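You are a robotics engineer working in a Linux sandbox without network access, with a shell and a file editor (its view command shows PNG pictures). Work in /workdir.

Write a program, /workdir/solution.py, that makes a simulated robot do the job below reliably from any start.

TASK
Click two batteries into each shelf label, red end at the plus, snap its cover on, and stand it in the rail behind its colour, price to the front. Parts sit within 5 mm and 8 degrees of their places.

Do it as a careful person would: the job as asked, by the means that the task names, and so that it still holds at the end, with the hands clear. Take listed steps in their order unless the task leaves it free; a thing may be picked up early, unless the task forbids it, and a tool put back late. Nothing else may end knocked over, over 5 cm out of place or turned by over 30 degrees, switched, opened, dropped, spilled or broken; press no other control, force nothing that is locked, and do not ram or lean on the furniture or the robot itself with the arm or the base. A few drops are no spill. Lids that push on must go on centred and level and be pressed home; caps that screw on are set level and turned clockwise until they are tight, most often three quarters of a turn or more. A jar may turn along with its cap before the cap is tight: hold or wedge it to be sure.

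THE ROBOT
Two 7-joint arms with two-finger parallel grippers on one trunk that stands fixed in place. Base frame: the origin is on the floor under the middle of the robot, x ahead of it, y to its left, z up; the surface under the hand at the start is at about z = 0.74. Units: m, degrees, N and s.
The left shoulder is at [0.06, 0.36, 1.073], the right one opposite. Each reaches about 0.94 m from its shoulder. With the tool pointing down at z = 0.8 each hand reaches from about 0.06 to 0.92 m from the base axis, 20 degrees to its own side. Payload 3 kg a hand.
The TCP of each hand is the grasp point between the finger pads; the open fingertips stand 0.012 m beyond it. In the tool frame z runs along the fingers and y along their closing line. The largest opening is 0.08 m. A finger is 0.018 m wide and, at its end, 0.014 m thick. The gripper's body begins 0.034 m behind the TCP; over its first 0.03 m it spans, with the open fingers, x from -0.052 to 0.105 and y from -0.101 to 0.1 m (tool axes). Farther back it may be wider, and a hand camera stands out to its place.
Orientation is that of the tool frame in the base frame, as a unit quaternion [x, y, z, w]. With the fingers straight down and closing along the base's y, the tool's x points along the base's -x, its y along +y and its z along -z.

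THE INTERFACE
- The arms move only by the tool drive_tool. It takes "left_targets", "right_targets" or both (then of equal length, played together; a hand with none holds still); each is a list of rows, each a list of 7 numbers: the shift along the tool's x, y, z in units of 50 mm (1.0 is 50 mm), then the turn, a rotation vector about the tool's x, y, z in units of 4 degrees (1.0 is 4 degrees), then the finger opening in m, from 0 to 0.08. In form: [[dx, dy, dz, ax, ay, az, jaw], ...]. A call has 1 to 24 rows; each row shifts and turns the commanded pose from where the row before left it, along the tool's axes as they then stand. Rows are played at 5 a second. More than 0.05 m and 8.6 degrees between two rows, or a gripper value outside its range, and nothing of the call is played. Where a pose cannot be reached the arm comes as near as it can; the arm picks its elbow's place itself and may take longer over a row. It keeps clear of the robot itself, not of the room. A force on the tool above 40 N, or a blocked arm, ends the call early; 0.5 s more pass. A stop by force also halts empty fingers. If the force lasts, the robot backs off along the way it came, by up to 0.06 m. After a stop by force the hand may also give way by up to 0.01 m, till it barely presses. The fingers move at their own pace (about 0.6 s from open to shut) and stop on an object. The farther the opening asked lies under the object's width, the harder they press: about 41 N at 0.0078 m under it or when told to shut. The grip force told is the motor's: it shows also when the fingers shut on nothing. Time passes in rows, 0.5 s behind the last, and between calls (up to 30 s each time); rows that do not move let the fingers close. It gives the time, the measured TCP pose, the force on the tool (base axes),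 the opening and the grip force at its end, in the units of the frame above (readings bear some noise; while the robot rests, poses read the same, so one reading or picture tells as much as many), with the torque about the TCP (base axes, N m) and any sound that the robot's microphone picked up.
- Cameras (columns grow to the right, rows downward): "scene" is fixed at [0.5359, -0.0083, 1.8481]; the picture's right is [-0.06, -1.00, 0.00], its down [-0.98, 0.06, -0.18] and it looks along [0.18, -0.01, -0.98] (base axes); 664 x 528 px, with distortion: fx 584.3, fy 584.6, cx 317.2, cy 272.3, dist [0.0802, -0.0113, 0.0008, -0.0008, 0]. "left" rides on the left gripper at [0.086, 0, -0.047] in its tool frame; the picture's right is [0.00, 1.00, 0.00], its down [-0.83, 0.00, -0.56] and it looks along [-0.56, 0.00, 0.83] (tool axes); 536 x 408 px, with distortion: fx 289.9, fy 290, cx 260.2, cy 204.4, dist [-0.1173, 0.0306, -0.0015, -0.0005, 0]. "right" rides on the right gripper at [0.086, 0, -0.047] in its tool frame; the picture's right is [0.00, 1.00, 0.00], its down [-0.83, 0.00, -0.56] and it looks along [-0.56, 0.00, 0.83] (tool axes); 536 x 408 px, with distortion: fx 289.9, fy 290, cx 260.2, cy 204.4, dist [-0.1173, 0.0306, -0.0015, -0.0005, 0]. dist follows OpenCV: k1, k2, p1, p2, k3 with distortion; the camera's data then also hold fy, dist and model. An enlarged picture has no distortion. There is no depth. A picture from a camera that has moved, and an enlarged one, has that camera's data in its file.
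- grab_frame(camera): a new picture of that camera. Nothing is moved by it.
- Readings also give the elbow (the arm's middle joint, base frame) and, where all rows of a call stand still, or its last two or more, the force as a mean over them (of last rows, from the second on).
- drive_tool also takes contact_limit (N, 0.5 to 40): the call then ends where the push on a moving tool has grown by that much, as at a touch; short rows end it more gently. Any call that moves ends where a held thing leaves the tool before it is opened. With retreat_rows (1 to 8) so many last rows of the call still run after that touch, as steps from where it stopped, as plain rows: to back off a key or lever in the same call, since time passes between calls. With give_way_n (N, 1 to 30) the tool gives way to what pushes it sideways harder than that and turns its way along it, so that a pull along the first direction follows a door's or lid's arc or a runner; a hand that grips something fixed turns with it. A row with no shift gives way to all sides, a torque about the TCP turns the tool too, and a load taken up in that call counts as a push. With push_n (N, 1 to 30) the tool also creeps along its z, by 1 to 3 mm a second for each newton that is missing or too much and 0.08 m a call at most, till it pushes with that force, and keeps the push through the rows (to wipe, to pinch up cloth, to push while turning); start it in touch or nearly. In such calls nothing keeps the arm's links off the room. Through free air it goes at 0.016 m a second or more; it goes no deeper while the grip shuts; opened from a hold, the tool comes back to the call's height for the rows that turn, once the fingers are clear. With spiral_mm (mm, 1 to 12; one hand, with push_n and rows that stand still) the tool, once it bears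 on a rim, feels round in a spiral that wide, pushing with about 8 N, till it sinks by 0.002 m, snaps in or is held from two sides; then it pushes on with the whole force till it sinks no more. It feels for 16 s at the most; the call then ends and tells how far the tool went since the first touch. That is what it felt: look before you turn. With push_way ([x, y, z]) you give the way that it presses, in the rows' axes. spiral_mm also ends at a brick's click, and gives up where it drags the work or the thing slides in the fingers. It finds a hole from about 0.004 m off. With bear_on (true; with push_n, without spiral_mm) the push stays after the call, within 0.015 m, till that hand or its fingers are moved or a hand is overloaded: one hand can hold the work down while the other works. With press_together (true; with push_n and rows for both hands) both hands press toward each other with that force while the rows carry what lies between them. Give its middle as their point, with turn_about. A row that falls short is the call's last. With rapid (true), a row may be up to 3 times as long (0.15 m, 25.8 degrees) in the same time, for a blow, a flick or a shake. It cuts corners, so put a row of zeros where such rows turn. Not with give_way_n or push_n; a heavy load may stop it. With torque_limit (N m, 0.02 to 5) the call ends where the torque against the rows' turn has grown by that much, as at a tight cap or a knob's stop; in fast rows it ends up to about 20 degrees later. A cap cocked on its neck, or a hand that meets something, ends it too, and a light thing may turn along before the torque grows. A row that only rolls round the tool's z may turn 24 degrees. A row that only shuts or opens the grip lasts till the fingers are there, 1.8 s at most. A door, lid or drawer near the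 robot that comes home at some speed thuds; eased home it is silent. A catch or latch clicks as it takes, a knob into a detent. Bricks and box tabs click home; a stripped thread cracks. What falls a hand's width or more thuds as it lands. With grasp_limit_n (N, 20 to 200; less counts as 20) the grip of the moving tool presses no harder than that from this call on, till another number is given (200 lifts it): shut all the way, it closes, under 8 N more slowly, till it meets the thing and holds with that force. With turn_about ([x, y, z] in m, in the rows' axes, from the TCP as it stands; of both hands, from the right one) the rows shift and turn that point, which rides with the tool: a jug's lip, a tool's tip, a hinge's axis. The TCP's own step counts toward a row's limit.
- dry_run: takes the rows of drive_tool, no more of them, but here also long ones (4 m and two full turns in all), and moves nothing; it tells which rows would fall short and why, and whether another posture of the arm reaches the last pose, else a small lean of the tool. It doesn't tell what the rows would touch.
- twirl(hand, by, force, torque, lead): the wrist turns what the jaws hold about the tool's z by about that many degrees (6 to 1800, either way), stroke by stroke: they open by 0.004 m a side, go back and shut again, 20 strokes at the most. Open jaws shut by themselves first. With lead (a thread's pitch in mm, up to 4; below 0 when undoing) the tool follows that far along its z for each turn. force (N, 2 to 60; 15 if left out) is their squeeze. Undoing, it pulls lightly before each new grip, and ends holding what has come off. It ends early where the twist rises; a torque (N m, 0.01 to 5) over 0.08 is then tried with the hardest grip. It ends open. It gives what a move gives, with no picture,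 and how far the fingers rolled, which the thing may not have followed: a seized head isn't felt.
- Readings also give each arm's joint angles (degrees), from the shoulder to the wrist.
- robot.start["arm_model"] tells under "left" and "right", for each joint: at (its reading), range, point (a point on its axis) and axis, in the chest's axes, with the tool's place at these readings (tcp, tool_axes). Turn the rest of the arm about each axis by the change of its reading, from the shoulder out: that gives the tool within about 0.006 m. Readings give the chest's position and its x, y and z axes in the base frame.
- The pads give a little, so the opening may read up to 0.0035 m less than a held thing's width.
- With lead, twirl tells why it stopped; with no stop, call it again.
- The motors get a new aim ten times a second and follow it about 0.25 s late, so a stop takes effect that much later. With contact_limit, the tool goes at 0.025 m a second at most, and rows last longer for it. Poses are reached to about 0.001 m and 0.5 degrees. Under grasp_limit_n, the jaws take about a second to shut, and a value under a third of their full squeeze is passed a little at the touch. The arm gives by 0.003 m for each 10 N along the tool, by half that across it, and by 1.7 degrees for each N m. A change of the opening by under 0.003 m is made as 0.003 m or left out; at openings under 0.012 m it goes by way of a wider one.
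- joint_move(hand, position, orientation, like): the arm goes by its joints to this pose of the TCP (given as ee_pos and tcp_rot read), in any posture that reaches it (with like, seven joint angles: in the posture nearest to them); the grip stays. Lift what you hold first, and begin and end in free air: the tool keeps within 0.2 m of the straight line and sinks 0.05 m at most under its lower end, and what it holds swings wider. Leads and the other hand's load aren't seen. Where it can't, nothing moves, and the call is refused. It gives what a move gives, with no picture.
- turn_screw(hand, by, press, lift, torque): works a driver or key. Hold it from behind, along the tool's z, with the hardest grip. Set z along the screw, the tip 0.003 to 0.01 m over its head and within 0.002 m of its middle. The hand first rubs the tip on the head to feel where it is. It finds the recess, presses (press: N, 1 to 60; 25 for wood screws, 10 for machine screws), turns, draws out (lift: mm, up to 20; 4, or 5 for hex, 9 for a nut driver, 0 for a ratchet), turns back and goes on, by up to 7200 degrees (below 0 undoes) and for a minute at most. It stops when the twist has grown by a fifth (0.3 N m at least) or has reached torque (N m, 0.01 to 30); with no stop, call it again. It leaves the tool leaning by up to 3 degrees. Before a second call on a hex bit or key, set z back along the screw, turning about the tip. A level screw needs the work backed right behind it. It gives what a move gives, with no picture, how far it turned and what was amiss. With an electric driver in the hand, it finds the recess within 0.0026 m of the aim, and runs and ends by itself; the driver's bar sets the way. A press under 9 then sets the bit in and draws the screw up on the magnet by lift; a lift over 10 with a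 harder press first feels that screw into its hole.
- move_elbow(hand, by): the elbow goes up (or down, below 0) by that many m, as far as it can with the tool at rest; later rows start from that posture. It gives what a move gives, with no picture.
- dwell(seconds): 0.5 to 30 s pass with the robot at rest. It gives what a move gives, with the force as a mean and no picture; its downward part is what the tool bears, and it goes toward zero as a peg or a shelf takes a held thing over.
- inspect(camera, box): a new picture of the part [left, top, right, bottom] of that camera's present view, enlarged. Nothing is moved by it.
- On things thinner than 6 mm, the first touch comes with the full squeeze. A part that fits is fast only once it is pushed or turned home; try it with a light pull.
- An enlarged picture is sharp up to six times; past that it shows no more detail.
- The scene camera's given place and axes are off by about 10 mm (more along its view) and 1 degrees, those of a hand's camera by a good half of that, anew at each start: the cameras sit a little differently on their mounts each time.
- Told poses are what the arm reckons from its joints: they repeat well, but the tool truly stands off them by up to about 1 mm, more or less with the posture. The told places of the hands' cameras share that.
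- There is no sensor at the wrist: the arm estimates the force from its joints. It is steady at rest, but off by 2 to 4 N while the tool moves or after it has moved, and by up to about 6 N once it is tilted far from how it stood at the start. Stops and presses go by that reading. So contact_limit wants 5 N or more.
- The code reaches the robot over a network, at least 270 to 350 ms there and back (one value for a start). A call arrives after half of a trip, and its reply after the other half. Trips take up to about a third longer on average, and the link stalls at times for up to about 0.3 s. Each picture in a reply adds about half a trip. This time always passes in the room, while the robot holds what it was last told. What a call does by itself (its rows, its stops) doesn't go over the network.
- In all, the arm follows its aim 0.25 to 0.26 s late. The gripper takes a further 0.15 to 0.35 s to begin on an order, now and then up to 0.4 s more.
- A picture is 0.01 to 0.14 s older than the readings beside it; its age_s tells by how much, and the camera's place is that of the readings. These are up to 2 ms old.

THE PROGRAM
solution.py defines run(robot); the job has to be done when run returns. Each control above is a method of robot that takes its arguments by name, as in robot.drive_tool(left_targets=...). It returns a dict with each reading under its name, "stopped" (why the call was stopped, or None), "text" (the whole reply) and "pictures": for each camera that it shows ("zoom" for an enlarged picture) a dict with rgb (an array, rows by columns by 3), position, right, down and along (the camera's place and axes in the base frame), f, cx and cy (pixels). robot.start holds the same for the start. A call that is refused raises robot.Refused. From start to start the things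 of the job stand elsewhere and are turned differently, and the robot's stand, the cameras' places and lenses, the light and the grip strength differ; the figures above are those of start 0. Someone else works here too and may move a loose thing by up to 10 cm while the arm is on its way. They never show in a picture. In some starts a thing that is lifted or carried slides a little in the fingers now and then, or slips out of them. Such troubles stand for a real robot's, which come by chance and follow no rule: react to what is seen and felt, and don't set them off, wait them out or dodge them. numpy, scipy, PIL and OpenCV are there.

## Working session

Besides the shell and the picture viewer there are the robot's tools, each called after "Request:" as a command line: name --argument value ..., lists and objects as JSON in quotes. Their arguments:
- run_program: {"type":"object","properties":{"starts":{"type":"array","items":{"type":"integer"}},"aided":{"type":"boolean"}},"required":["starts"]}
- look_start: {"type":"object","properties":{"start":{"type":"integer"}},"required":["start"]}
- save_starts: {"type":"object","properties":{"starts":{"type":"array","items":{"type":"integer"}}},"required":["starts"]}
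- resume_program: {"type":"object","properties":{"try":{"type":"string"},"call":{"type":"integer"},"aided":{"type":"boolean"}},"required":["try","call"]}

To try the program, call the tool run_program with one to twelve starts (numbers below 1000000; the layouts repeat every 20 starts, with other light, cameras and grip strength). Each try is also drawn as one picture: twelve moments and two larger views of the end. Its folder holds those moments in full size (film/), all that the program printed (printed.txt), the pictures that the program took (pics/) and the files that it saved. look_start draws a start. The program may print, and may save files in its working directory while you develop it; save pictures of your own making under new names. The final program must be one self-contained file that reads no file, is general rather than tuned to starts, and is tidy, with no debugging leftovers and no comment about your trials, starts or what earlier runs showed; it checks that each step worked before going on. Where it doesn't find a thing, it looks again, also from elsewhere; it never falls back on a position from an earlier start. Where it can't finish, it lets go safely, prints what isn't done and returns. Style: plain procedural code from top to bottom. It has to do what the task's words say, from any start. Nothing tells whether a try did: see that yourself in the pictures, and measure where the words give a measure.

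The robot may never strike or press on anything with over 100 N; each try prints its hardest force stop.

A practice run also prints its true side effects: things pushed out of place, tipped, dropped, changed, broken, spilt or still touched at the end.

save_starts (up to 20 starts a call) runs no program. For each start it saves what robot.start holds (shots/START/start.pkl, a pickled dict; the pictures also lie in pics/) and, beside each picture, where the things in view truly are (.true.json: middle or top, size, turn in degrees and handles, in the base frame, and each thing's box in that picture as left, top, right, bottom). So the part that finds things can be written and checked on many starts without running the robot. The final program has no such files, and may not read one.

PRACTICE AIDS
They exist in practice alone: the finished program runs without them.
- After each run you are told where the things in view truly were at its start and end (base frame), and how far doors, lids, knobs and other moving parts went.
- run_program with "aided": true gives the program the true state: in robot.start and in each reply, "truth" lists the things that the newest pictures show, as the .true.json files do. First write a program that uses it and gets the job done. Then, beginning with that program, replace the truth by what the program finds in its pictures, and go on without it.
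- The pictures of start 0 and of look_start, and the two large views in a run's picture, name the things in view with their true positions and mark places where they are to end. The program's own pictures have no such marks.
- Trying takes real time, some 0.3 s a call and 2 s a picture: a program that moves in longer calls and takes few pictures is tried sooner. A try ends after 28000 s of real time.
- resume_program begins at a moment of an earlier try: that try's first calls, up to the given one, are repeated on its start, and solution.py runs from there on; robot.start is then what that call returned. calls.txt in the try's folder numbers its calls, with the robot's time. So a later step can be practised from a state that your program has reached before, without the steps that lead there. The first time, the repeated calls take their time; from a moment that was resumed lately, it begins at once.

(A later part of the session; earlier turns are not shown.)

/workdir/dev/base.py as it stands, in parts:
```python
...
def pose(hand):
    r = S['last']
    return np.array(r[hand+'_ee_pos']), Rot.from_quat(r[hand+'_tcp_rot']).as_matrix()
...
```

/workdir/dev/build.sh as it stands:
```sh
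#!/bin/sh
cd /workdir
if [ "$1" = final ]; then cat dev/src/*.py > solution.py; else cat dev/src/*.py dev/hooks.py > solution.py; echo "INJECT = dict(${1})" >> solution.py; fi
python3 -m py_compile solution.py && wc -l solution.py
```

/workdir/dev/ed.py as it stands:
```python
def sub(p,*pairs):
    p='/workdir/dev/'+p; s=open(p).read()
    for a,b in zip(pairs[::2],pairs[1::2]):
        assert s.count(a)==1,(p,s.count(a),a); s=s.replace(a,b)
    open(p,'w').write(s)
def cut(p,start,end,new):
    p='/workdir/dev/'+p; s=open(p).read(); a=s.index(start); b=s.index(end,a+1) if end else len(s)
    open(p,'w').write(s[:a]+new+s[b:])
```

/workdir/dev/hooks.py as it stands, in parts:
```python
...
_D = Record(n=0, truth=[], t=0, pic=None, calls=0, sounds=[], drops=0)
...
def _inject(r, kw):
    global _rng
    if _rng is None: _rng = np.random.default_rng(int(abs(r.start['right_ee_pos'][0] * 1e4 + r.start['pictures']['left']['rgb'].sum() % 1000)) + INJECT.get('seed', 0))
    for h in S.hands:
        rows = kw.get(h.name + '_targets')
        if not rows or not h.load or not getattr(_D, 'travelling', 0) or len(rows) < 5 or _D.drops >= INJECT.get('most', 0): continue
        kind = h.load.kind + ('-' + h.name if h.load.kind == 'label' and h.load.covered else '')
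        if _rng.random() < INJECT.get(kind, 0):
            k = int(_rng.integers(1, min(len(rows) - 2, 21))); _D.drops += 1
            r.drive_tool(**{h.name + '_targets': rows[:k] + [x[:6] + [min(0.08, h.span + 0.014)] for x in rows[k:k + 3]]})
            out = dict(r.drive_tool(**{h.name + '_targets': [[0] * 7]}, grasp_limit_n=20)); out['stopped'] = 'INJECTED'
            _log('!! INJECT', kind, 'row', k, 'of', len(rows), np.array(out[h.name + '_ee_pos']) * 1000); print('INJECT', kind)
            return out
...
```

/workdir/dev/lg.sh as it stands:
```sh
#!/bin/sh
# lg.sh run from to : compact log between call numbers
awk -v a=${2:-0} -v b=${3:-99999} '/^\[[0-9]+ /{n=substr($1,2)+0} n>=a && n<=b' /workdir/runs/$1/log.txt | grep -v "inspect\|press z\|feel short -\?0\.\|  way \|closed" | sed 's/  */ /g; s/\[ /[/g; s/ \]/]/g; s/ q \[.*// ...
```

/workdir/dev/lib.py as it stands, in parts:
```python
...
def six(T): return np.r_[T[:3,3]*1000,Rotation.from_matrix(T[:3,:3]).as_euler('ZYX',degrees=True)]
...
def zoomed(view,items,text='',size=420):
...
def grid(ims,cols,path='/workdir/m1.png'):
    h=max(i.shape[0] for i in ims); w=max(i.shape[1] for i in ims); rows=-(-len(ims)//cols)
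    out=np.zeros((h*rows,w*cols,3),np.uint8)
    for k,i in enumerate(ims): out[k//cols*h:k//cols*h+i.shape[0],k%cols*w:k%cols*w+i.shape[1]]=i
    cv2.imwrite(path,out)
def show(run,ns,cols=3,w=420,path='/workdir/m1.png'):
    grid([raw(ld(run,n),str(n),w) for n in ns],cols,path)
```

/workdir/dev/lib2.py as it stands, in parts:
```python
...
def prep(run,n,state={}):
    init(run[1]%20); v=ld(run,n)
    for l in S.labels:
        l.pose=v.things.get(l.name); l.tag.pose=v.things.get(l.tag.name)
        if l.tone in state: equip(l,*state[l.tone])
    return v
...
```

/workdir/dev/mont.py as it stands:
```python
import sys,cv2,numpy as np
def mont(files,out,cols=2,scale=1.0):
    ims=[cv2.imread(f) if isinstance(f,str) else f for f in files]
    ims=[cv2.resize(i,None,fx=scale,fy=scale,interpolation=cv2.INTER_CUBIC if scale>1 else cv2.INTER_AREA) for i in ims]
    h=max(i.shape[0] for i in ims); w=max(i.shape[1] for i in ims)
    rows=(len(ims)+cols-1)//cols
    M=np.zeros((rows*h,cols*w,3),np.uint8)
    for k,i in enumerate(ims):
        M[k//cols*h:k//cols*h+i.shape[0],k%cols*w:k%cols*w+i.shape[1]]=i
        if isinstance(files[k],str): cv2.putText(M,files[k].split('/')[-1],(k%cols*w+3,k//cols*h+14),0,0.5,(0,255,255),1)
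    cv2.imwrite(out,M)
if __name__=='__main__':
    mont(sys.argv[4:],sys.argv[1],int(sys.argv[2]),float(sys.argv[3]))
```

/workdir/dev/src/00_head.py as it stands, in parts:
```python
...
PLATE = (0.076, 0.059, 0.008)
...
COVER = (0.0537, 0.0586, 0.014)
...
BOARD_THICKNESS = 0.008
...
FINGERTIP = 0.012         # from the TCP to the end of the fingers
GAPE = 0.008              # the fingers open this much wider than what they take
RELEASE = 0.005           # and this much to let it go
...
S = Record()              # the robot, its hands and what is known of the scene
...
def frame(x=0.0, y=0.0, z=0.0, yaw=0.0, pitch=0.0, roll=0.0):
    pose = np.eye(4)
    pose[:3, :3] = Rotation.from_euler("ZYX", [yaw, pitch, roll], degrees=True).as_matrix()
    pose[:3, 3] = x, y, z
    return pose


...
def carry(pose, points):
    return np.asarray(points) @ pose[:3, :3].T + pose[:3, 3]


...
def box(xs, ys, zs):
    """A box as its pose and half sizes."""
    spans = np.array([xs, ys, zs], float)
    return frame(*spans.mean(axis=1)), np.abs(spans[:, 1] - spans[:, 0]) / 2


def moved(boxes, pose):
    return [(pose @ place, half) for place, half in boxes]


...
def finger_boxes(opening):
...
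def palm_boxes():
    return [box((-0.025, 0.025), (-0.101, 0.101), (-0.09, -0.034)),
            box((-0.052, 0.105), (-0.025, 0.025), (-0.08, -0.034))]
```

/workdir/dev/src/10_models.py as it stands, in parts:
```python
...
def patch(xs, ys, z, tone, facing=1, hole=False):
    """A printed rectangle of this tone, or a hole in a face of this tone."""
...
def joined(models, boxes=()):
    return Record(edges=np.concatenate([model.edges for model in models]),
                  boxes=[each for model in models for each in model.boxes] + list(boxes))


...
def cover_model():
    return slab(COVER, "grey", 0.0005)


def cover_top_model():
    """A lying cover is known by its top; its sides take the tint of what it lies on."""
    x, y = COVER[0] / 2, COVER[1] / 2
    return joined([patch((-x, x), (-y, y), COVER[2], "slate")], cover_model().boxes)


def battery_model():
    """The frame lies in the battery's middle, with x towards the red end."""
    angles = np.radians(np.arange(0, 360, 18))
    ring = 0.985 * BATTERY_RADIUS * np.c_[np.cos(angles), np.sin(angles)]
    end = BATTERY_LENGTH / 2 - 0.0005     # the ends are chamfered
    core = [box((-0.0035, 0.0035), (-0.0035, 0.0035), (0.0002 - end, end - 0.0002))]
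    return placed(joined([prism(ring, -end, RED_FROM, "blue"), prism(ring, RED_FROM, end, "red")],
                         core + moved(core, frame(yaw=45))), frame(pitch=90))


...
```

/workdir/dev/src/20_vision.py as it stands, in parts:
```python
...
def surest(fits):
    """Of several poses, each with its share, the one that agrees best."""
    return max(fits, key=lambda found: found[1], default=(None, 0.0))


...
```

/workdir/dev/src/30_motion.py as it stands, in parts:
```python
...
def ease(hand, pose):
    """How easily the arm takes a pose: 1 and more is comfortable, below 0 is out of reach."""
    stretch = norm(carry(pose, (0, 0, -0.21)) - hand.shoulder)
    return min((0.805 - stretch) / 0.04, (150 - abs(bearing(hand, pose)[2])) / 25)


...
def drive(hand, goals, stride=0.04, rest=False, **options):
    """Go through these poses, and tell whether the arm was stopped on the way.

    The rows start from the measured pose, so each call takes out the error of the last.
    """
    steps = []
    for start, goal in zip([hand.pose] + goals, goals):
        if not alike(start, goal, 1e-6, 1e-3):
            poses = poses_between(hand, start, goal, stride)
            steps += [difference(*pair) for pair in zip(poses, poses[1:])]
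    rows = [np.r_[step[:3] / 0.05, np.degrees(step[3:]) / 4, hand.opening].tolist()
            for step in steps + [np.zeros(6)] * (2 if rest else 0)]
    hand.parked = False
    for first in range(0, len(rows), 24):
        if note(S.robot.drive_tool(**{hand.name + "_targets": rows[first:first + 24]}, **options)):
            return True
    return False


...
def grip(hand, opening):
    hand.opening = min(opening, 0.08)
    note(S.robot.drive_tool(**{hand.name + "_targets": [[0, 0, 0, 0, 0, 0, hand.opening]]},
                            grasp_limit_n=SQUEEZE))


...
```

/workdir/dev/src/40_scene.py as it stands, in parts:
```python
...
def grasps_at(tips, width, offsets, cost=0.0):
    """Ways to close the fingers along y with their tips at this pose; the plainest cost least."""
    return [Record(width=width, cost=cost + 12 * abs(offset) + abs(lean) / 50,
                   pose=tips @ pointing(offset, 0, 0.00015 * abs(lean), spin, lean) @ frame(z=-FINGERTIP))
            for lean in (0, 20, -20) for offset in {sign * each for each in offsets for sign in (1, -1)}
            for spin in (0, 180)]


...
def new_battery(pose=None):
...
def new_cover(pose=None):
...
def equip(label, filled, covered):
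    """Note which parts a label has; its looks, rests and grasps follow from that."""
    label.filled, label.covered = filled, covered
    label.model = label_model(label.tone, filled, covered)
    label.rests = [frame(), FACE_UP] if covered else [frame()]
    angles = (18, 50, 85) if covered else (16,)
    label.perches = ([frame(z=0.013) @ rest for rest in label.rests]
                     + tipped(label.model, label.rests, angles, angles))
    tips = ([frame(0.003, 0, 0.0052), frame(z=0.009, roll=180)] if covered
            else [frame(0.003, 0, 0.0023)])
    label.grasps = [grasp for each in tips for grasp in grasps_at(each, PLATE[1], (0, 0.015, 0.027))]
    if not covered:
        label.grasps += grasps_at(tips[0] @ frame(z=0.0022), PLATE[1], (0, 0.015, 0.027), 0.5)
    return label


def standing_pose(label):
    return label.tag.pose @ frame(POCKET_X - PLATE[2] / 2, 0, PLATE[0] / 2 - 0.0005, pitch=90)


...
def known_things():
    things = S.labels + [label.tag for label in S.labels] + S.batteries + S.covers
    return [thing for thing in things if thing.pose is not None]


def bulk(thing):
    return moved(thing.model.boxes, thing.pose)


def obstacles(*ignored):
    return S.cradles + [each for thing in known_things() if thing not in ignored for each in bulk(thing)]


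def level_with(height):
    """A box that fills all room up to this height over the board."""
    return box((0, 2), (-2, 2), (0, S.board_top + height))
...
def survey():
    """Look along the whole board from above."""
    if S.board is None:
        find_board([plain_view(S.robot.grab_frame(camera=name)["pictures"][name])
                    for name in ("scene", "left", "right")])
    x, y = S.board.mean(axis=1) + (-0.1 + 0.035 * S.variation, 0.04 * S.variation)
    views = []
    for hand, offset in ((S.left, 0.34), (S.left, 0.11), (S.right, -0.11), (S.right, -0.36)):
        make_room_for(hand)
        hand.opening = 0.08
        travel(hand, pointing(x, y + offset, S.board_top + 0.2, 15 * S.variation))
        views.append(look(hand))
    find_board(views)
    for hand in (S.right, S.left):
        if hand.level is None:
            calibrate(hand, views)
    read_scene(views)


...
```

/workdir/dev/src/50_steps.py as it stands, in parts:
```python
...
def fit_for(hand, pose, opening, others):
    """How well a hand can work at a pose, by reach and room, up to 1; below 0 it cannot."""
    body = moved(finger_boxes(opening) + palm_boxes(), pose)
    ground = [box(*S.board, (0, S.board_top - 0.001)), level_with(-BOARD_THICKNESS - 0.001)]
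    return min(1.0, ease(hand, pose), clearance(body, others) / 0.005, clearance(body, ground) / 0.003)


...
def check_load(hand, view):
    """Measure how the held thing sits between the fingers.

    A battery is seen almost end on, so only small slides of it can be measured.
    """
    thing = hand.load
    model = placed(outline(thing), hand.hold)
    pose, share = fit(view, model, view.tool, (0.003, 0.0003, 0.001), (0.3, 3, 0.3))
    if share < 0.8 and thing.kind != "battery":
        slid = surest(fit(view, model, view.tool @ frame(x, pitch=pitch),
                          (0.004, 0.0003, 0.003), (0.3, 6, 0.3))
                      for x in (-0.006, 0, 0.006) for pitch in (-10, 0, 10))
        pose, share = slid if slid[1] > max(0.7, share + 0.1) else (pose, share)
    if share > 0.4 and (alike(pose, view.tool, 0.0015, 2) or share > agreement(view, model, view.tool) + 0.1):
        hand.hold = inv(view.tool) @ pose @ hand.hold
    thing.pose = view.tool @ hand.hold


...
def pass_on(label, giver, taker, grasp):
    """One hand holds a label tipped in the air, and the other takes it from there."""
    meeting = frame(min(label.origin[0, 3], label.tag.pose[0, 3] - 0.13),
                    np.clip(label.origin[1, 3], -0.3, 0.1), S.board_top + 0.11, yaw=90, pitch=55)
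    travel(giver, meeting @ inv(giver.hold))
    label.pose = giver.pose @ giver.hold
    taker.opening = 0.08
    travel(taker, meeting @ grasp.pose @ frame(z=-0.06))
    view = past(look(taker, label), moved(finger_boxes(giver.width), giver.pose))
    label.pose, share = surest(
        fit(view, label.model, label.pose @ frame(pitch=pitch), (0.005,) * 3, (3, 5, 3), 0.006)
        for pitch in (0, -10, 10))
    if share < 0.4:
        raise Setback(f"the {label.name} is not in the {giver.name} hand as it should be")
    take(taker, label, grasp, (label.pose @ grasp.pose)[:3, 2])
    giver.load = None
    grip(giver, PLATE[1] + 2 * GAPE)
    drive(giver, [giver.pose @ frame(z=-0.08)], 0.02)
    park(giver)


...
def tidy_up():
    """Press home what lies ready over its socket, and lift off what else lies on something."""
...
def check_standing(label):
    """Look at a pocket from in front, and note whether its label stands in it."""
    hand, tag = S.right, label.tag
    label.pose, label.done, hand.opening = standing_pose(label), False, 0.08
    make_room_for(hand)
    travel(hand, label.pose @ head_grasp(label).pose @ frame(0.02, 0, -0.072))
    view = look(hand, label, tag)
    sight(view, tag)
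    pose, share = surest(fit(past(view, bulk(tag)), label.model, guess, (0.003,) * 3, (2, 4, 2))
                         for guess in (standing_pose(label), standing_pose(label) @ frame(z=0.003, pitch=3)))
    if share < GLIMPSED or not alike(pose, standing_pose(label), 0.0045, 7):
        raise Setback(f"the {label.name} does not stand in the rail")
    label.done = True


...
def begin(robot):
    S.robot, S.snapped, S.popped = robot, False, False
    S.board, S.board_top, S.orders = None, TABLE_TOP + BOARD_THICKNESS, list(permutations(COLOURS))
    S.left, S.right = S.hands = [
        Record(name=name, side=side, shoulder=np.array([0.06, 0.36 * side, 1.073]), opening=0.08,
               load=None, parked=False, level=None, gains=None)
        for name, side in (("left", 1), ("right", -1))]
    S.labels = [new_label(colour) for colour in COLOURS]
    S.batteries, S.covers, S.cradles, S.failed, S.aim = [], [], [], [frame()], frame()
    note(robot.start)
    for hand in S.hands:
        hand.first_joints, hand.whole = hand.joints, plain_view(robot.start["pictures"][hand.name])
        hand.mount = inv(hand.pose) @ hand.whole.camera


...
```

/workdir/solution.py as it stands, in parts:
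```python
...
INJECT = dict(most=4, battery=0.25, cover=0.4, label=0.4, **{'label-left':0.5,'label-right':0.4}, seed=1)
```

```bash
cd /workdir/dev; cat > e1.py <<'E'
from ed import *
cut('src/10_models.py','def cover_top_model','def battery_model','''def cover_top_model():
    """A lying cover is known by its top; its sides take the tint of what it lies on."""
    x, y = COVER[0] / 2 - 0.0003, COVER[1] / 2 - 0.0003
    top = patch((-x, x), (-y, y), COVER[2], "slate")
    top.edges["play"] = 0.0001
    return joined([top], cover_model().boxes)


''')
sub('src/50_steps.py',
'''        slid = surest(fit(view, model, view.tool @ frame(x, pitch=pitch),
                          (0.004, 0.0003, 0.003), (0.3, 6, 0.3))
                      for x in (-0.006, 0, 0.006) for pitch in (-10, 0, 10))
''','''        slid = surest(fit(view, model, view.tool @ frame(x, 0, z, pitch=pitch),
                          (0.004, 0.001, 0.004), (3, 6, 3), 0.006)
                      for x, z, pitch in product((-0.006, 0, 0.006), (0, 0.006), (-10, 0, 10)))
''',
'''    body = moved(finger_boxes(opening) + palm_boxes(), pose)
''','''    body = moved(finger_boxes(min(opening, WIDEST)) + palm_boxes(), pose)
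''',
'''    taker.opening = 0.08''','''    taker.opening = WIDEST''',
'''    hand.opening = 0.08
    check_parts''','''    hand.opening = WIDEST
    check_parts''',
'''standing_pose(label), False, 0.08''','''standing_pose(label), False, WIDEST''',
'''1.073]), opening=0.08,''','''1.073]), opening=WIDEST,''')
sub('src/00_head.py','''GAPE = 0.008 ''','''WIDEST = 0.08             # opening of the fingers
GAPE = 0.008 ''')
sub('src/30_motion.py',
'''np.degrees(step[3:]) / 4, hand.opening].tolist()''','''np.degrees(step[3:]) / 4, min(hand.opening, WIDEST)].tolist()''',
'''min(opening, 0.08)''','''min(opening, WIDEST)''')
sub('src/40_scene.py',
'''        hand.opening = 0.08
''','''        hand.opening = WIDEST
''',
'''    if not covered:
        label.grasps += grasps_at(tips[0] @ frame(z=0.0022), PLATE[1], (0, 0.015, 0.027), 0.5)
    return label
''','''    if not covered:
        label.grasps += grasps_at(tips[0] @ frame(z=0.0022), PLATE[1], (0, 0.015, 0.027), 0.5)
    for each in [frame(z=0.0023)] + tips[1:]:
        label.grasps += grasps_at(each @ frame(yaw=90), PLATE[0], (0, 0.015), 0.8)
    return label
''',
'''def obstacles(*ignored):
    return S.cradles + [each for thing in known_things() if thing not in ignored for each in bulk(thing)]
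''','''def obstacles(*ignored):
    """All that a hand has to keep clear of; the leaflet leans back somewhere behind the board."""
    foot = frame(S.board[0, 1] + 0.01, S.board[1].mean(), S.board_top - BOARD_THICKNESS, pitch=22)
    leaflet = moved([box((0, 0.1), (-0.33, 0.33), (0, 0.3))], foot)
    return leaflet + S.cradles + [each for thing in known_things() if thing not in ignored for each in bulk(thing)]
''')
E
python3 e1.py; grep -n "0\.08\b" src/*.py
cat > t33.py <<'E'
exec(open('lib2.py').read())
v=prep((33,33),131,{'yellow':([0,1],True)}); l=S.labels[1]; h=S.right; h.load=l; h.hold=v.d['hold']; h0=h.hold
_fit=fit; F=[]
def fit(*a,**k):
    r=_fit(*a,**k); F.append(round(r[1],2)); return r
t=time.time(); check_load(h,v); print(time.time()-t,six(h.hold@inv(h0)),F, carry(l.pose,(0,0,0.011)), [x for x in v.d['truth'] if x['name']=='shelf label'])
grid([zoomed(v,[(l.model,l.pose)])],1)
E
python3 t33.py; grep -n "look" ../runs/033_start36/log.txt | tail -5;  W=200 ./lg.sh 033_start36 | grep -n "SETBACK\|INJECT" | head -20
```

```text
src/00_head.py:40:WIDEST = 0.08             # opening of the fingers
src/00_head.py:170:            box((-0.052, 0.105), (-0.025, 0.025), (-0.08, -0.034))]
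src/20_vision.py:22:    grey = (1 - ramp(greenness, 0.08, 0.14)) * (1 - ramp(strength, 0.25, 0.35)) * (1 - pink * glare)
src/20_vision.py:26:                      band(228, 22, 0.40), grey, slate, band(138, 35, 0.13) * ramp(greenness, 0.08, 0.14)])
src/50_steps.py:152:    drive(giver, [giver.pose @ frame(z=-0.08)], 0.02)
0.39772844314575195 [ 3.7  -0.19  7.94  4.4   4.31 -6.81] [np.float64(0.09), np.float64(0.47), np.float64(0.47), np.float64(0.47), np.float64(1.0), np.float64(1.0), np.float64(1.0), np.float64(0.48), np.float64(1.0), np.float64(1.0), np.float64(1.0), np.float64(1.0), np.float64(1.0), np.float64(1.0), np.float64(1.0), np.float64(1.0), np.float64(1.0), np.float64(1.0), np.float64(1.0)] [ 0.68 -0.1   0.82] [{'name': 'shelf label', 'centre': [0.461, -0.204, 0.755], 'size': [0.059, 0.076, 0.015], 'yaw': 90.0, 'tilt': 0, 'foot_top_z': [0.748, 0.763]}, {'name': 'shelf label', 'centre': [0.678, -0.097, 0.819], 'size': [0.059, 0.076, 0.015], 'yaw': 92.0, 'tilt': 93, 'foot_top_z': [0.777, 0.861]}, {'name': 'shelf label', 'centre': [0.536, -0.1, 0.755], 'size': [0.059, 0.076, 0.015], 'yaw': 90.0, 'tilt': 0, 'foot_top_z': [0.748, 0.763]}]
579:[438 1076s] look 139 left q [ -1.  43.  26.  94. -24.  48.  34.]
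582:[440 1078s] look 140 left q [ -4.  33.  28. 112. -23.  40.  35.]
585:[442 1081s] look 141 left q [-11.  27.  26. 120. -20.  36.  34.]
588:[444 1083s] look 142 left q [ -9.  38.  24. 102. -22.  45.  33.]
592:[447 1092s] look 143 right q [  6.  72.  36.  48. -37.  69. -57.]
84:[137 290s] !! INJECT label-left row 11 of 14 [571.1 7.1 865.3]
85:[138 298s] * drive_tool ['left_targets'] INJECTED []
86:[138 298s] !! SETBACK the yellow label has slipped out of the left hand [1.0, 1.0]
134:[190 418s] !! INJECT label-right row 5 of 8 [726.8 -150.5 854.6]
135:[191 424s] * drive_tool ['right_targets'] INJECTED []
136:[191 424s] !! SETBACK the yellow label has slipped out of the right hand [0.99, 0.99, 0.86, 0.86, 0.86]
179:[232 533s] !! INJECT label-right row 14 of 24 [727.4 -94. 828.8]
180:[233 541s] * drive_tool ['right_targets'] INJECTED []
181:[233 541s] !! SETBACK the yellow label has slipped out of the right hand [1.0, 0.42]
222:[272 645s] !! SETBACK no hand could take the yellow label where it lay [0.95, 0.95]
266:[307 726s] !! SETBACK the fingers met something on the way to the yellow label [0.89, 0.89]
310:[342 819s] !! SETBACK the fingers met something on the way to the yellow label [0.96, 0.96]
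354:[377 915s] !! SETBACK the fingers met something on the way to the yellow label [1.0, 1.0]
398:[414 1003s] !! SETBACK the fingers met something on the way to the yellow label [0.96, 0.96]
442:[450 1097s] !! SETBACK the fingers met something on the way to the yellow label [1.0, 1.0]
```

```bash
cd /workdir/dev; cat >> hooks.py <<'E'
_begin = begin
def begin(robot):
    if 'state' in INJECT:
        st = dict(robot.start); st['pictures'] = {n: robot.grab_frame(camera=n)['pictures'][n] for n in ('left', 'right')}
        robot.start = st
    _begin(robot)
    if 'state' in INJECT:
        S.left.first_joints = np.array([2.7, -19.5, 3.5, 139.6, 1.4, 59.8, 5.1]); S.right.first_joints = np.array([14.0, 6.1, 5.4, 112.3, -0.7, 61.5, 19.7])
        for l in S.labels:
            if l.tone in INJECT['state']:
                s = INJECT['state'][l.tone]; equip(l, s[0], s[1]); l.done = len(s) > 2
        S.failed = [frame(), frame()]
        _w2 = globals()['work']
        def w():
            if not getattr(_D, 'tidied', 0): _D.tidied = 1; tidy_up()
            _w2()
        globals()['work'] = w
E
sh build.sh "state={'yellow':([0,1],True)}"; sed -n 276,282p ../runs/033_start36/calls.txt | cut -c1-150; W=200 ./lg.sh 033_start36 233 280 | grep -v "tag \[\|look [0-9]\|battery"
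```

```text
1639 solution.py
276 646.4 s drive_tool
277 649.9 s drive_tool
278 652.3 s drive_tool
279 652.7 s grab_frame
280 655.4 s drive_tool
281 655.7 s grab_frame
282 659.2 s drive_tool
[233 541s] * drive_tool ['right_targets'] INJECTED []
[233 541s] !! SETBACK the yellow label has slipped out of the right hand [1.0, 0.42]
[233 541s] == recover 
[235 546s] == survey 
[244 561s] scene board [[465.0, 795.0], [-575.0, 275.0]] 
 pink label [580.9 -270.1 747.7 175.7] 
 yellow label [817.7 -105.8 746.3 93.1] 
 teal label [585.7 -149.3 747.7 0.5] 
 cover [640.8 -446.6 747.7 55.8] 
 cover [721.1 -410.5 747.7 -0.]
[244 561s] == look_closer 
[246 594s] sight pink label [581. -269.4 747.7 176.2 0. 0.] err [0. -0.4 0.2] trueyaw -94.0 tilt 0 [0.99, 0.98]
[248 597s] sight teal label [586. -150.3 747.7 0.3 -0. -0.] err [0. -0.3 0.2] trueyaw 90.0 tilt 0 [0.97, 0.97]
[250 600s] sight yellow label [814.2 -101.9 768.4 95.7 -1.1 -168.4] err [-0.3 -0.9 0.] trueyaw 6.0 tilt 168 [0.44, 1.0, 0.33, 0.69, 0.21]
[252 604s] sight cover [641.5 -447.3 747.7 55.7 0. 0.] err [-0.5 -0.3 -0.3] trueyaw 146.0 tilt 0 [1.0, 1.0]
[254 606s] sight cover [723.2 -410.7 747.7 0. -0. 0.] err [0.2 -0.7 -0.3] trueyaw -90.0 tilt 0 [0.93, 0.91]
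[263 620s] == lay_out yellow label
[263 620s] == slide_clear yellow label
[272 645s] !! SETBACK no hand could take the yellow label where it lay [0.95, 0.95]
[272 645s] == recover 
[274 650s] == survey 
```

Request:
resume_program --try "033_start36" --call 238 --aided true

```text
start 36: the program ran to its end; ended at 549 s after 5 calls; force stops 0; side effects: none; picture: runs/034_start36/film.png
truly, at the start (base frame, m): shelf label middle [0.581, -0.269, 0.755], turned -94.0 degrees; shelf label middle [0.58, -0.013, 0.755], turned -6.0 degrees; shelf label middle [0.586, -0.15, 0.755], turned 90.0 degrees; battery middle [0.713, 0.21, 0.761], turned -90.0 degrees; battery middle [0.713, 0.11, 0.761], turned 90.0 degrees; battery cover middle [0.723, -0.41, 0.755], turned -90.0 degrees; battery middle [0.633, 0.21, 0.761], turned 90.0 degrees; battery middle [0.633, 0.11, 0.761], turned -90.0 degrees; battery cover middle [0.642, -0.447, 0.755], turned 146.0 degrees; battery middle [0.553, 0.21, 0.761], turned -90.0 degrees; battery middle [0.553, 0.11, 0.761], turned 90.0 degrees; battery cover middle [0.543, -0.41, 0.755], turned -90.0 degrees; green kit board middle [0.633, -0.15, 0.749], turned -90.0 degrees; label rail middle [0.728, -0.15, 0.761], turned -90.0 degrees; shelf label leaflet middle [0.938, -0.133, 0.873], turned -84.0 degrees
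truly, at the end (base frame, m): shelf label middle [0.581, -0.269, 0.755], turned -94.0 degrees; shelf label middle [0.813, -0.101, 0.761], turned 6.0 degrees; shelf label middle [0.586, -0.15, 0.755], turned 90.0 degrees; battery middle [0.713, 0.21, 0.761], turned -90.0 degrees; battery middle [0.713, 0.11, 0.761], turned 90.0 degrees; battery cover middle [0.723, -0.41, 0.755], turned -90.0 degrees; battery middle [0.633, 0.21, 0.761], turned 90.0 degrees; battery middle [0.633, 0.11, 0.761], turned -90.0 degrees; battery cover middle [0.642, -0.447, 0.755], turned 146.0 degrees; battery cover middle [0.812, -0.109, 0.753], turned -174.0 degrees; green kit board middle [0.633, -0.15, 0.749], turned -90.0 degrees
Traceback (most recent call last):
  File "solution.py", line 1618, in run
    try: _run(_Robot(robot))
         ~~~~^^^^^^^^^^^^^^^
  File "solution.py", line 1511, in run
    survey()
    ~~~~~~^^
  File "solution.py", line 1575, in g
    r = f(*a, **k)
  File "solution.py", line 1575, in g
    r = f(*a, **k)
  File "solution.py", line 1015, in survey
    make_room_for(hand)
    ~~~~~~~~~~~~~^^^^^^
  File "solution.py", line 631, in make_room_for
    park(S.left if hand is S.right else S.right)
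    ~~~~^^^^^^^^^^^^^^^^^^^^^^^^^^^^^^^^^^^^^^^^
  File "solution.py", line 622, in park
    move(hand, raised(hand.pose, 0.135), goal)
    ~~~~^^^^^^^^^^^^^^^^^^^^^^^^^^^^^^^^^^^^^^
  File "solution.py", line 572, in move
    stopped = drive(hand, list(goals), stride, rest)
  File "solution.py", line 1575, in g
    r = f(*a, **k)
  File "solution.py", line 559, in drive
    if note(S.robot.drive_tool(**{hand.name + "_targets": rows[first:first + 24]}, **options)):
            ~~~~~~~~~~~~~~~~~~^^^^^^^^^^^^^^^^^^^^^^^^^^^^^^^^^^^^^^^^^^^^^^^^^^^^^^^^^^^^^^^
  File "solution.py", line 1554, in g
    r = (k == 'drive_tool' and _inject(s._r, kw)) or f(**kw); _D.calls += 1; _D.t = r.get('time', _D.t)
                               ~~~~~~~^^^^^^^^^^
  File "solution.py", line 1538, in _inject
    if _rng is None: _rng = np.random.default_rng(int(abs(r.start['right_ee_pos'][0] * 1e4 + r.start['pictures']['left']['rgb'].sum() % 1000)) + INJECT.get('seed', 0))
                                                                                             ~~~~~~~~~~~~~~~~~~~^^^^^^^^
KeyError: 'left'

calls 5 looks 0 time 0 cpu 1
```

```bash
cd /workdir/dev; python3 - <<'E'
from ed import *
sub('hooks.py',"    global _rng\n","    global _rng\n    if not INJECT.get('most'): return\n")
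E
sh build.sh "state={'yellow':([0,1],True)}"
```

```text
1640 solution.py
```

Request:
resume_program --try "033_start36" --call 238 --aided true

```text
start 36: the program ran to its end; ended at 1182 s after 228 calls; force stops 0; side effects: none; picture: runs/035_start36/film.png
truly, at the start (base frame, m): shelf label middle [0.581, -0.269, 0.755], turned -94.0 degrees; shelf label middle [0.58, -0.013, 0.755], turned -6.0 degrees; shelf label middle [0.586, -0.15, 0.755], turned 90.0 degrees; battery middle [0.713, 0.21, 0.761], turned -90.0 degrees; battery middle [0.713, 0.11, 0.761], turned 90.0 degrees; battery cover middle [0.723, -0.41, 0.755], turned -90.0 degrees; battery middle [0.633, 0.21, 0.761], turned 90.0 degrees; battery middle [0.633, 0.11, 0.761], turned -90.0 degrees; battery cover middle [0.642, -0.447, 0.755], turned 146.0 degrees; battery middle [0.553, 0.21, 0.761], turned -90.0 degrees; battery middle [0.553, 0.11, 0.761], turned 90.0 degrees; battery cover middle [0.543, -0.41, 0.755], turned -90.0 degrees; green kit board middle [0.633, -0.15, 0.749], turned -90.0 degrees; label rail middle [0.728, -0.15, 0.761], turned -90.0 degrees; shelf label leaflet middle [0.938, -0.133, 0.873], turned -84.0 degrees
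truly, at the end (base frame, m): shelf label middle [0.581, -0.269, 0.755], turned -94.0 degrees; shelf label middle [0.798, -0.127, 0.763], turned 2.0 degrees; shelf label middle [0.586, -0.15, 0.755], turned 90.0 degrees; battery middle [0.713, 0.21, 0.761], turned -90.0 degrees; battery middle [0.713, 0.11, 0.761], turned 90.0 degrees; battery cover middle [0.723, -0.41, 0.755], turned -90.0 degrees; battery middle [0.633, 0.21, 0.761], turned 90.0 degrees; battery middle [0.633, 0.11, 0.761], turned -90.0 degrees; battery cover middle [0.642, -0.447, 0.755], turned 146.0 degrees; battery cover middle [0.798, -0.135, 0.755], turned -178.0 degrees; green kit board middle [0.633, -0.15, 0.749], turned -90.0 degrees
Looking again: no hand could take the yellow label where it lay.
Looking again: no hand could take the yellow label where it lay.
Looking again: no hand could take the yellow label where it lay.
Looking again: no hand could take the yellow label where it lay.
Looking again: no hand could take the yellow label where it lay.
Traceback (most recent call last):
  File "solution.py", line 1619, in run
    try: _run(_Robot(robot))
         ~~~~^^^^^^^^^^^^^^^
  File "solution.py", line 1511, in run
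    survey()
    ~~~~~~^^
  File "solution.py", line 1575, in g
    if before: before(*a, **k)
               ~~~~~~^^^^^^^^^
  File "solution.py", line 1610, in _stop
    if len(_D.last) >= 5 and len(set(_D.last[-5:])) == 1: raise RuntimeError('looping')
                                                          ^^^^^^^^^^^^^^^^^^^^^^^^^^^^^
RuntimeError: looping

calls 228 looks 77 time 1182.3 cpu 372
```

```bash
cd /workdir/dev; W=200 ./lg.sh 035_start36 40 | grep  "yellow label\|==\|\*\|feel" | grep -v "recover\|survey\|look_closer"; grep -n "sight yellow label" -B1 ../runs/035_start36/log.txt | grep look | cut -c1-40; python3 -c "
exec(open('lib.py').read())
import re
L=open('/workdir/runs/035_start36/log.txt').read()
ns=[int(x) for x in re.findall(r'look (\d+) \w+ q[^\n]*\n[^\n]*sight yellow label',L)]
show((35,36),ns[:6])"
```

```text
 yellow label [814.4 -104.5 747.7 91.9] 
[42 713s] * joint_move [] None []
[48 721s] sight yellow label [814.2 -101.6 767.2 95.5 -1. -168.2] err [-0.3 -0.6 -1.1] trueyaw 6.0 tilt 168 [0.56, 1.0, 0.39, 0.69, 0.21]
[61 741s] == lay_out yellow label
[61 741s] == slide_clear yellow label
[67 763s] feel short 1.0 off [-0.4 -0.2 -0.9 0. -0. -0.1] F 4.5
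[70 769s] !! SETBACK no hand could take the yellow label where it lay [0.95, 0.95]
 yellow label [816.2 -101.5 757.3 92.8] 
[87 828s] sight yellow label [816.9 -100.1 766.9 94.9 -0.9 -168.8] err [0.4 -0.1 -0.4] trueyaw 5.0 tilt 169 [0.25, 1.0, 0.36, 0.71, 0.19]
[100 848s] == lay_out yellow label
[100 848s] == slide_clear yellow label
[106 868s] feel short 1.0 off [-0.5 0.4 -0.9 -0.1 -0. -0.4] F 5.0
[109 873s] !! SETBACK no hand could take the yellow label where it lay [0.92, 0.89]
 yellow label [808.8 -118. 749.2 92.1] 
[126 933s] sight yellow label [809.3 -113.9 768.6 97.4 -1.6 -166.8] err [0.6 0.1 -0.7] trueyaw 8.0 tilt 167 [0.33, 1.0, 0.43, 0.72, 0.22]
[139 954s] == lay_out yellow label
[139 954s] == slide_clear yellow label
[145 975s] feel short 1.1 off [0.2 -0.2 -1.3 0. 0.2 -0.2] F 1.5
[148 981s] !! SETBACK no hand could take the yellow label where it lay [0.98, 0.98]
 yellow label [809.2 -120.9 753.6 7.6] 
[165 1041s] sight yellow label [817.7 -113.1 767.1 92.9 -0.5 -168.6] err [0.2 -0.1 -0.3] trueyaw 3.0 tilt 169 [0.42, 1.0, 0.43, 0.71, 0.29]
[178 1061s] == lay_out yellow label
[178 1061s] == slide_clear yellow label
[187 1086s] !! SETBACK no hand could take the yellow label where it lay [0.95, 0.95]
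 yellow label [848.3 -112.9 739.3 91.4] 
[204 1130s] sight yellow label [819. -108.3 766.7 90.1 -0.1 -168.5] err [0.5 -0.3 -0.7] trueyaw 0.0 tilt 169 [0.24, 1.0, 0.46, 0.73, 0.3]
[217 1152s] == lay_out yellow label
[217 1152s] == slide_clear yellow label
[223 1172s] feel short 1.1 off [-0.1 0.2 -1.1 0.2 -0. -0.1] F 4.2
[226 1177s] !! SETBACK no hand could take the yellow label where it lay [0.91, 0.89]
 if before: before(*a, **k)
 if len(_D.last) >= 5 and len(set(_D.last[-5:])) == 1: raise RuntimeError('looping')
54-[48 721s] look 19 right q [ 11.  55. 
105-[87 828s] look 32 right q [14. 54.  
156-[126 933s] look 45 right q [ 13.  54
207-[165 1041s] look 58 right q [14. 54.
258-[204 1130s] look 71 right q [17. 54.
```

View /workdir/m1.png

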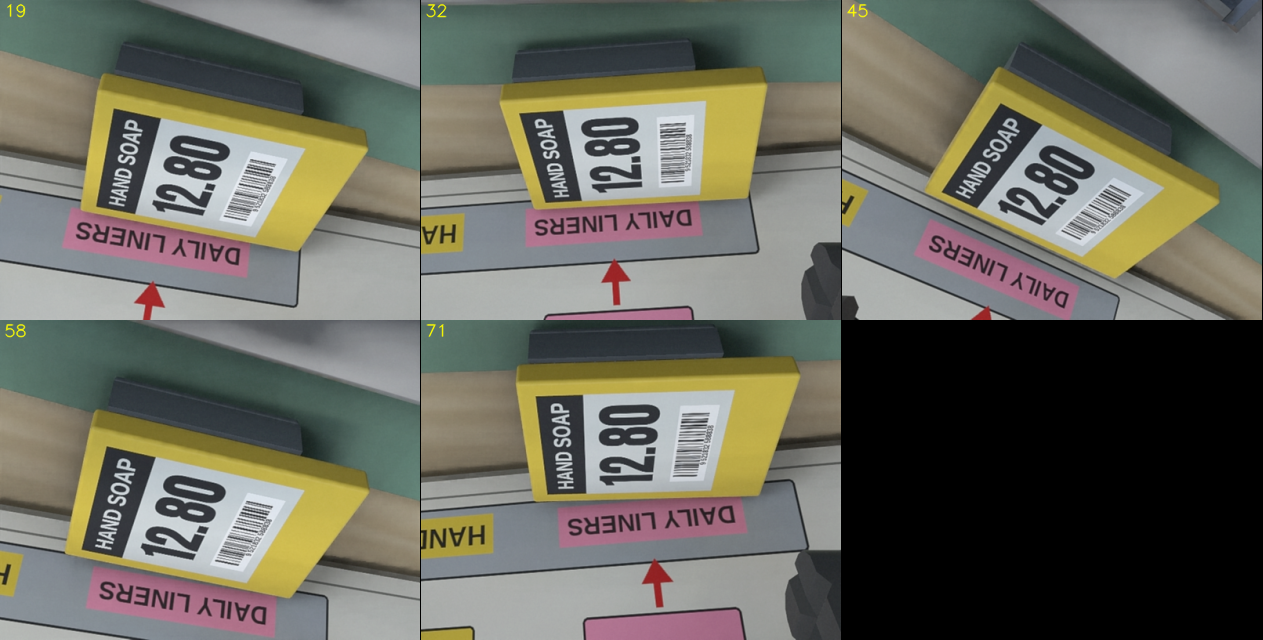

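```bash
cd /workdir/dev; python3 - <<'E'
from ed import *
sub('src/40_scene.py',"S.board[0, 1] + 0.01,","S.board[0, 1] + 0.035,")
E
cat > t33.py <<'E'
exec(open('lib2.py').read())
v=prep((35,36),20,{'yellow':([0,1],True)}); l=S.labels[1]; S.board_top=v.d['top']; S.board=v.d['board']
S.covers=[new_cover(p) for k,p in v.d['things'] if k=='cover']; S.batteries=[new_battery(p) for k,p in v.d['things'] if k=='battery']
print(six(l.pose))
o=obstacles(l)
for h in S.hands:
  for g in l.grasps:
    goal=l.pose@g.pose
    if goal[2,2]<-0.5:
        f=fit_for(h,goal,g.width+GAPE,o)
        if f>-0.3: print(h.name,g.width,six(g.pose),'%.2f'%f,'ease %.2f'%ease(h,goal))
E
python3 t33.py
```

```text
[ 814.21 -101.56  767.24   95.53   -1.   -168.16]
right 0.076 [  0.    -4.1   -5.28 -90.   -20.     0.  ] 0.87 ease 0.87
right 0.076 [  0.   -19.1   -5.28 -90.   -20.     0.  ] 1.00 ease 1.24
```

```bash
cd /workdir/dev; sh build.sh "state={'yellow':([0,1],True)}"
```

```text
1640 solution.py
```

Request:
resume_program --try "033_start36" --call 238 --aided true

```text
start 36: the program ran to its end; ended at 1392 s after 333 calls; force stops 0; side effects: none; picture: runs/036_start36/film.png
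truly, at the start (base frame, m): shelf label middle [0.581, -0.269, 0.755], turned -94.0 degrees; shelf label middle [0.58, -0.013, 0.755], turned -6.0 degrees; shelf label middle [0.586, -0.15, 0.755], turned 90.0 degrees; battery middle [0.713, 0.21, 0.761], turned -90.0 degrees; battery middle [0.713, 0.11, 0.761], turned 90.0 degrees; battery cover middle [0.723, -0.41, 0.755], turned -90.0 degrees; battery middle [0.633, 0.21, 0.761], turned 90.0 degrees; battery middle [0.633, 0.11, 0.761], turned -90.0 degrees; battery cover middle [0.642, -0.447, 0.755], turned 146.0 degrees; battery middle [0.553, 0.21, 0.761], turned -90.0 degrees; battery middle [0.553, 0.11, 0.761], turned 90.0 degrees; battery cover middle [0.543, -0.41, 0.755], turned -90.0 degrees; green kit board middle [0.633, -0.15, 0.749], turned -90.0 degrees; label rail middle [0.728, -0.15, 0.761], turned -90.0 degrees; shelf label leaflet middle [0.938, -0.133, 0.873], turned -84.0 degrees
truly, at the end (base frame, m): shelf label middle [0.581, -0.269, 0.755], turned -94.0 degrees; shelf label middle [0.56, 0.052, 0.763], turned -60.0 degrees; shelf label middle [0.586, -0.15, 0.755], turned 90.0 degrees; battery middle [0.713, 0.21, 0.761], turned -90.0 degrees; battery middle [0.713, 0.11, 0.761], turned 90.0 degrees; battery cover middle [0.723, -0.41, 0.755], turned -90.0 degrees; battery middle [0.633, 0.21, 0.761], turned 90.0 degrees; battery middle [0.626, -0.049, 0.753], turned 0.0 degrees; battery cover middle [0.642, -0.447, 0.755], turned 146.0 degrees; battery cover middle [0.553, 0.048, 0.755], turned 120.0 degrees; green kit board middle [0.633, -0.15, 0.749], turned -90.0 degrees
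Looking again: the right arm did not get where it should.
Looking again: the right arm did not get where it should.
Looking again: the right arm did not get where it should.
Looking again: the right arm did not get where it should.
Looking again: the right arm did not get where it should.
Traceback (most recent call last):
  File "solution.py", line 1619, in run
    try: _run(_Robot(robot))
         ~~~~^^^^^^^^^^^^^^^
  File "solution.py", line 1511, in run
    survey()
    ~~~~~~^^
  File "solution.py", line 1575, in g
    if before: before(*a, **k)
               ~~~~~~^^^^^^^^^
  File "solution.py", line 1610, in _stop
    if len(_D.last) >= 5 and len(set(_D.last[-5:])) == 1: raise RuntimeError('looping')
                                                          ^^^^^^^^^^^^^^^^^^^^^^^^^^^^^
RuntimeError: looping

calls 333 looks 116 time 1392.1 cpu 226
```

```bash
cd /workdir/dev; W=330 ./lg.sh 036_start36 40 | grep  "yellow label\|==\|\*\|feel\|SETB" | grep -v "recover\|survey\|look_closer" | head -50; grep "  way" ../runs/036_start36/log.txt; grep -A1 "== take_by" ../runs/036_start36/log.txt | head
```

```text
 yellow label [819.2 -106.3 746.6 93.1] 
[42 713s] * joint_move [] None []
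[48 721s] sight yellow label [814. -101.6 768.3 95.7 -1.2 -168.5] err [-0.5 -0.6 -0.1] trueyaw 6.0 tilt 168 [0.53, 1.0, 0.4, 0.69, 0.27]
[61 741s] == lay_out yellow label
[64 753s] sight yellow label [814.2 -102.1 768.4 95.5 -1.1 -168.5] err [-0.3 -1.1 0.1] trueyaw 6.0 tilt 168 [0.5, 1.0, 0.4, 0.69, 0.36]
[72 768s] load yellow label change [0.7 -0.1 -0. -0.2 0.2 0.2] [575.5 24.4 811.8 30.4 0.4 -179.6] err [-0.6 0.5 0.3] trueyaw -60.0 tilt 179 [0.83] w 0.0753
[80 785s] * joint_move [] None []
 yellow label [559.2 51.4 769.6 30.2] 
[96 828s] sight yellow label [560.1 52.1 769.6 30.2 0. -180.] err [0.1 0.1 -0.9] trueyaw -60.0 tilt 180 [1.0, 1.0]
[118 865s] sight yellow label [560.2 51.5 769.6 30.3 -0. 180.] err [0.2 -0.5 -0.9] trueyaw -60.0 tilt 180 [1.0, 1.0]
[132 889s] == lay_out battery
 yellow label [559.6 51.7 769.6 30.3] 
[164 958s] sight yellow label [559.6 51.9 769.6 30.3 0. -180.] err [-0.4 -0.1 -0.9] trueyaw -60.0 tilt 180 [1.0, 1.0]
[178 984s] == take_by_the_head yellow label
[181 997s] !! SETBACK the right arm did not get where it should [0.95, 0.95]
[185 1012s] * joint_move [] None []
 yellow label [559.7 51.4 769.6 30.2] 
[201 1050s] sight yellow label [560. 51.8 769.6 30.2 0. -180.] err [-0. -0.2 -0.9] trueyaw -60.0 tilt 180 [1.0, 1.0]
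[215 1076s] == take_by_the_head yellow label
[218 1088s] !! SETBACK the right arm did not get where it should [0.92, 0.89]
[222 1102s] * joint_move [] None []
 yellow label [559.6 51.5 769.6 30.1] 
[238 1146s] sight yellow label [559.4 51.4 769.6 30.2 0. -180.] err [-0.6 -0.6 -0.9] trueyaw -60.0 tilt 180 [0.92, 0.92]
[252 1170s] == take_by_the_head yellow label
[255 1182s] !! SETBACK the right arm did not get where it should [0.98, 0.98]
[259 1198s] * joint_move [] None []
 yellow label [559.6 51.5 769.6 30.2] 
[275 1247s] sight yellow label [559.9 52. 769.6 30.2 0. -180.] err [-0.1 0. -0.9] trueyaw -60.0 tilt 180 [1.0, 1.0]
[289 1274s] == take_by_the_head yellow label
[292 1286s] !! SETBACK the right arm did not get where it should [0.97, 0.97]
[296 1301s] * joint_move [] None []
 yellow label [559.8 51.4 769.6 30.2] 
[312 1340s] sight yellow label [559.7 51.7 769.6 30.2 0. -180.] err [-0.3 -0.3 -0.9] trueyaw -60.0 tilt 180 [1.0, 1.0]
[326 1364s] == take_by_the_head yellow label
[329 1377s] !! SETBACK the right arm did not get where it should [0.92, 0.89]
[333 1392s] * joint_move [] None []
 if before: before(*a, **k)
 if len(_D.last) >= 5 and len(set(_D.last[-5:])) == 1: raise RuntimeError('looping')
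[70 763s]   way right margin 0.20 grasp [  0.   -4.1  -5.3 -90.  -20.    0. ] seat [560.   52.5 769.6  30.    0.  180. ]
[140 903s]   way left margin 1.00 grasp [ -0.    0.   10.7 180.    0.  180. ] seat [625.  -50.  752.9   0.    0.    0. ]
[178 984s] == take_by_the_head yellow label
[181 997s] !! SETBACK the right arm did not get where it should [0.95, 0.95]
--
[215 1076s] == take_by_the_head yellow label
[218 1088s] !! SETBACK the right arm did not get where it should [0.92, 0.89]
--
[252 1170s] == take_by_the_head yellow label
[255 1182s] !! SETBACK the right arm did not get where it should [0.98, 0.98]
--
[289 1274s] == take_by_the_head yellow label
```

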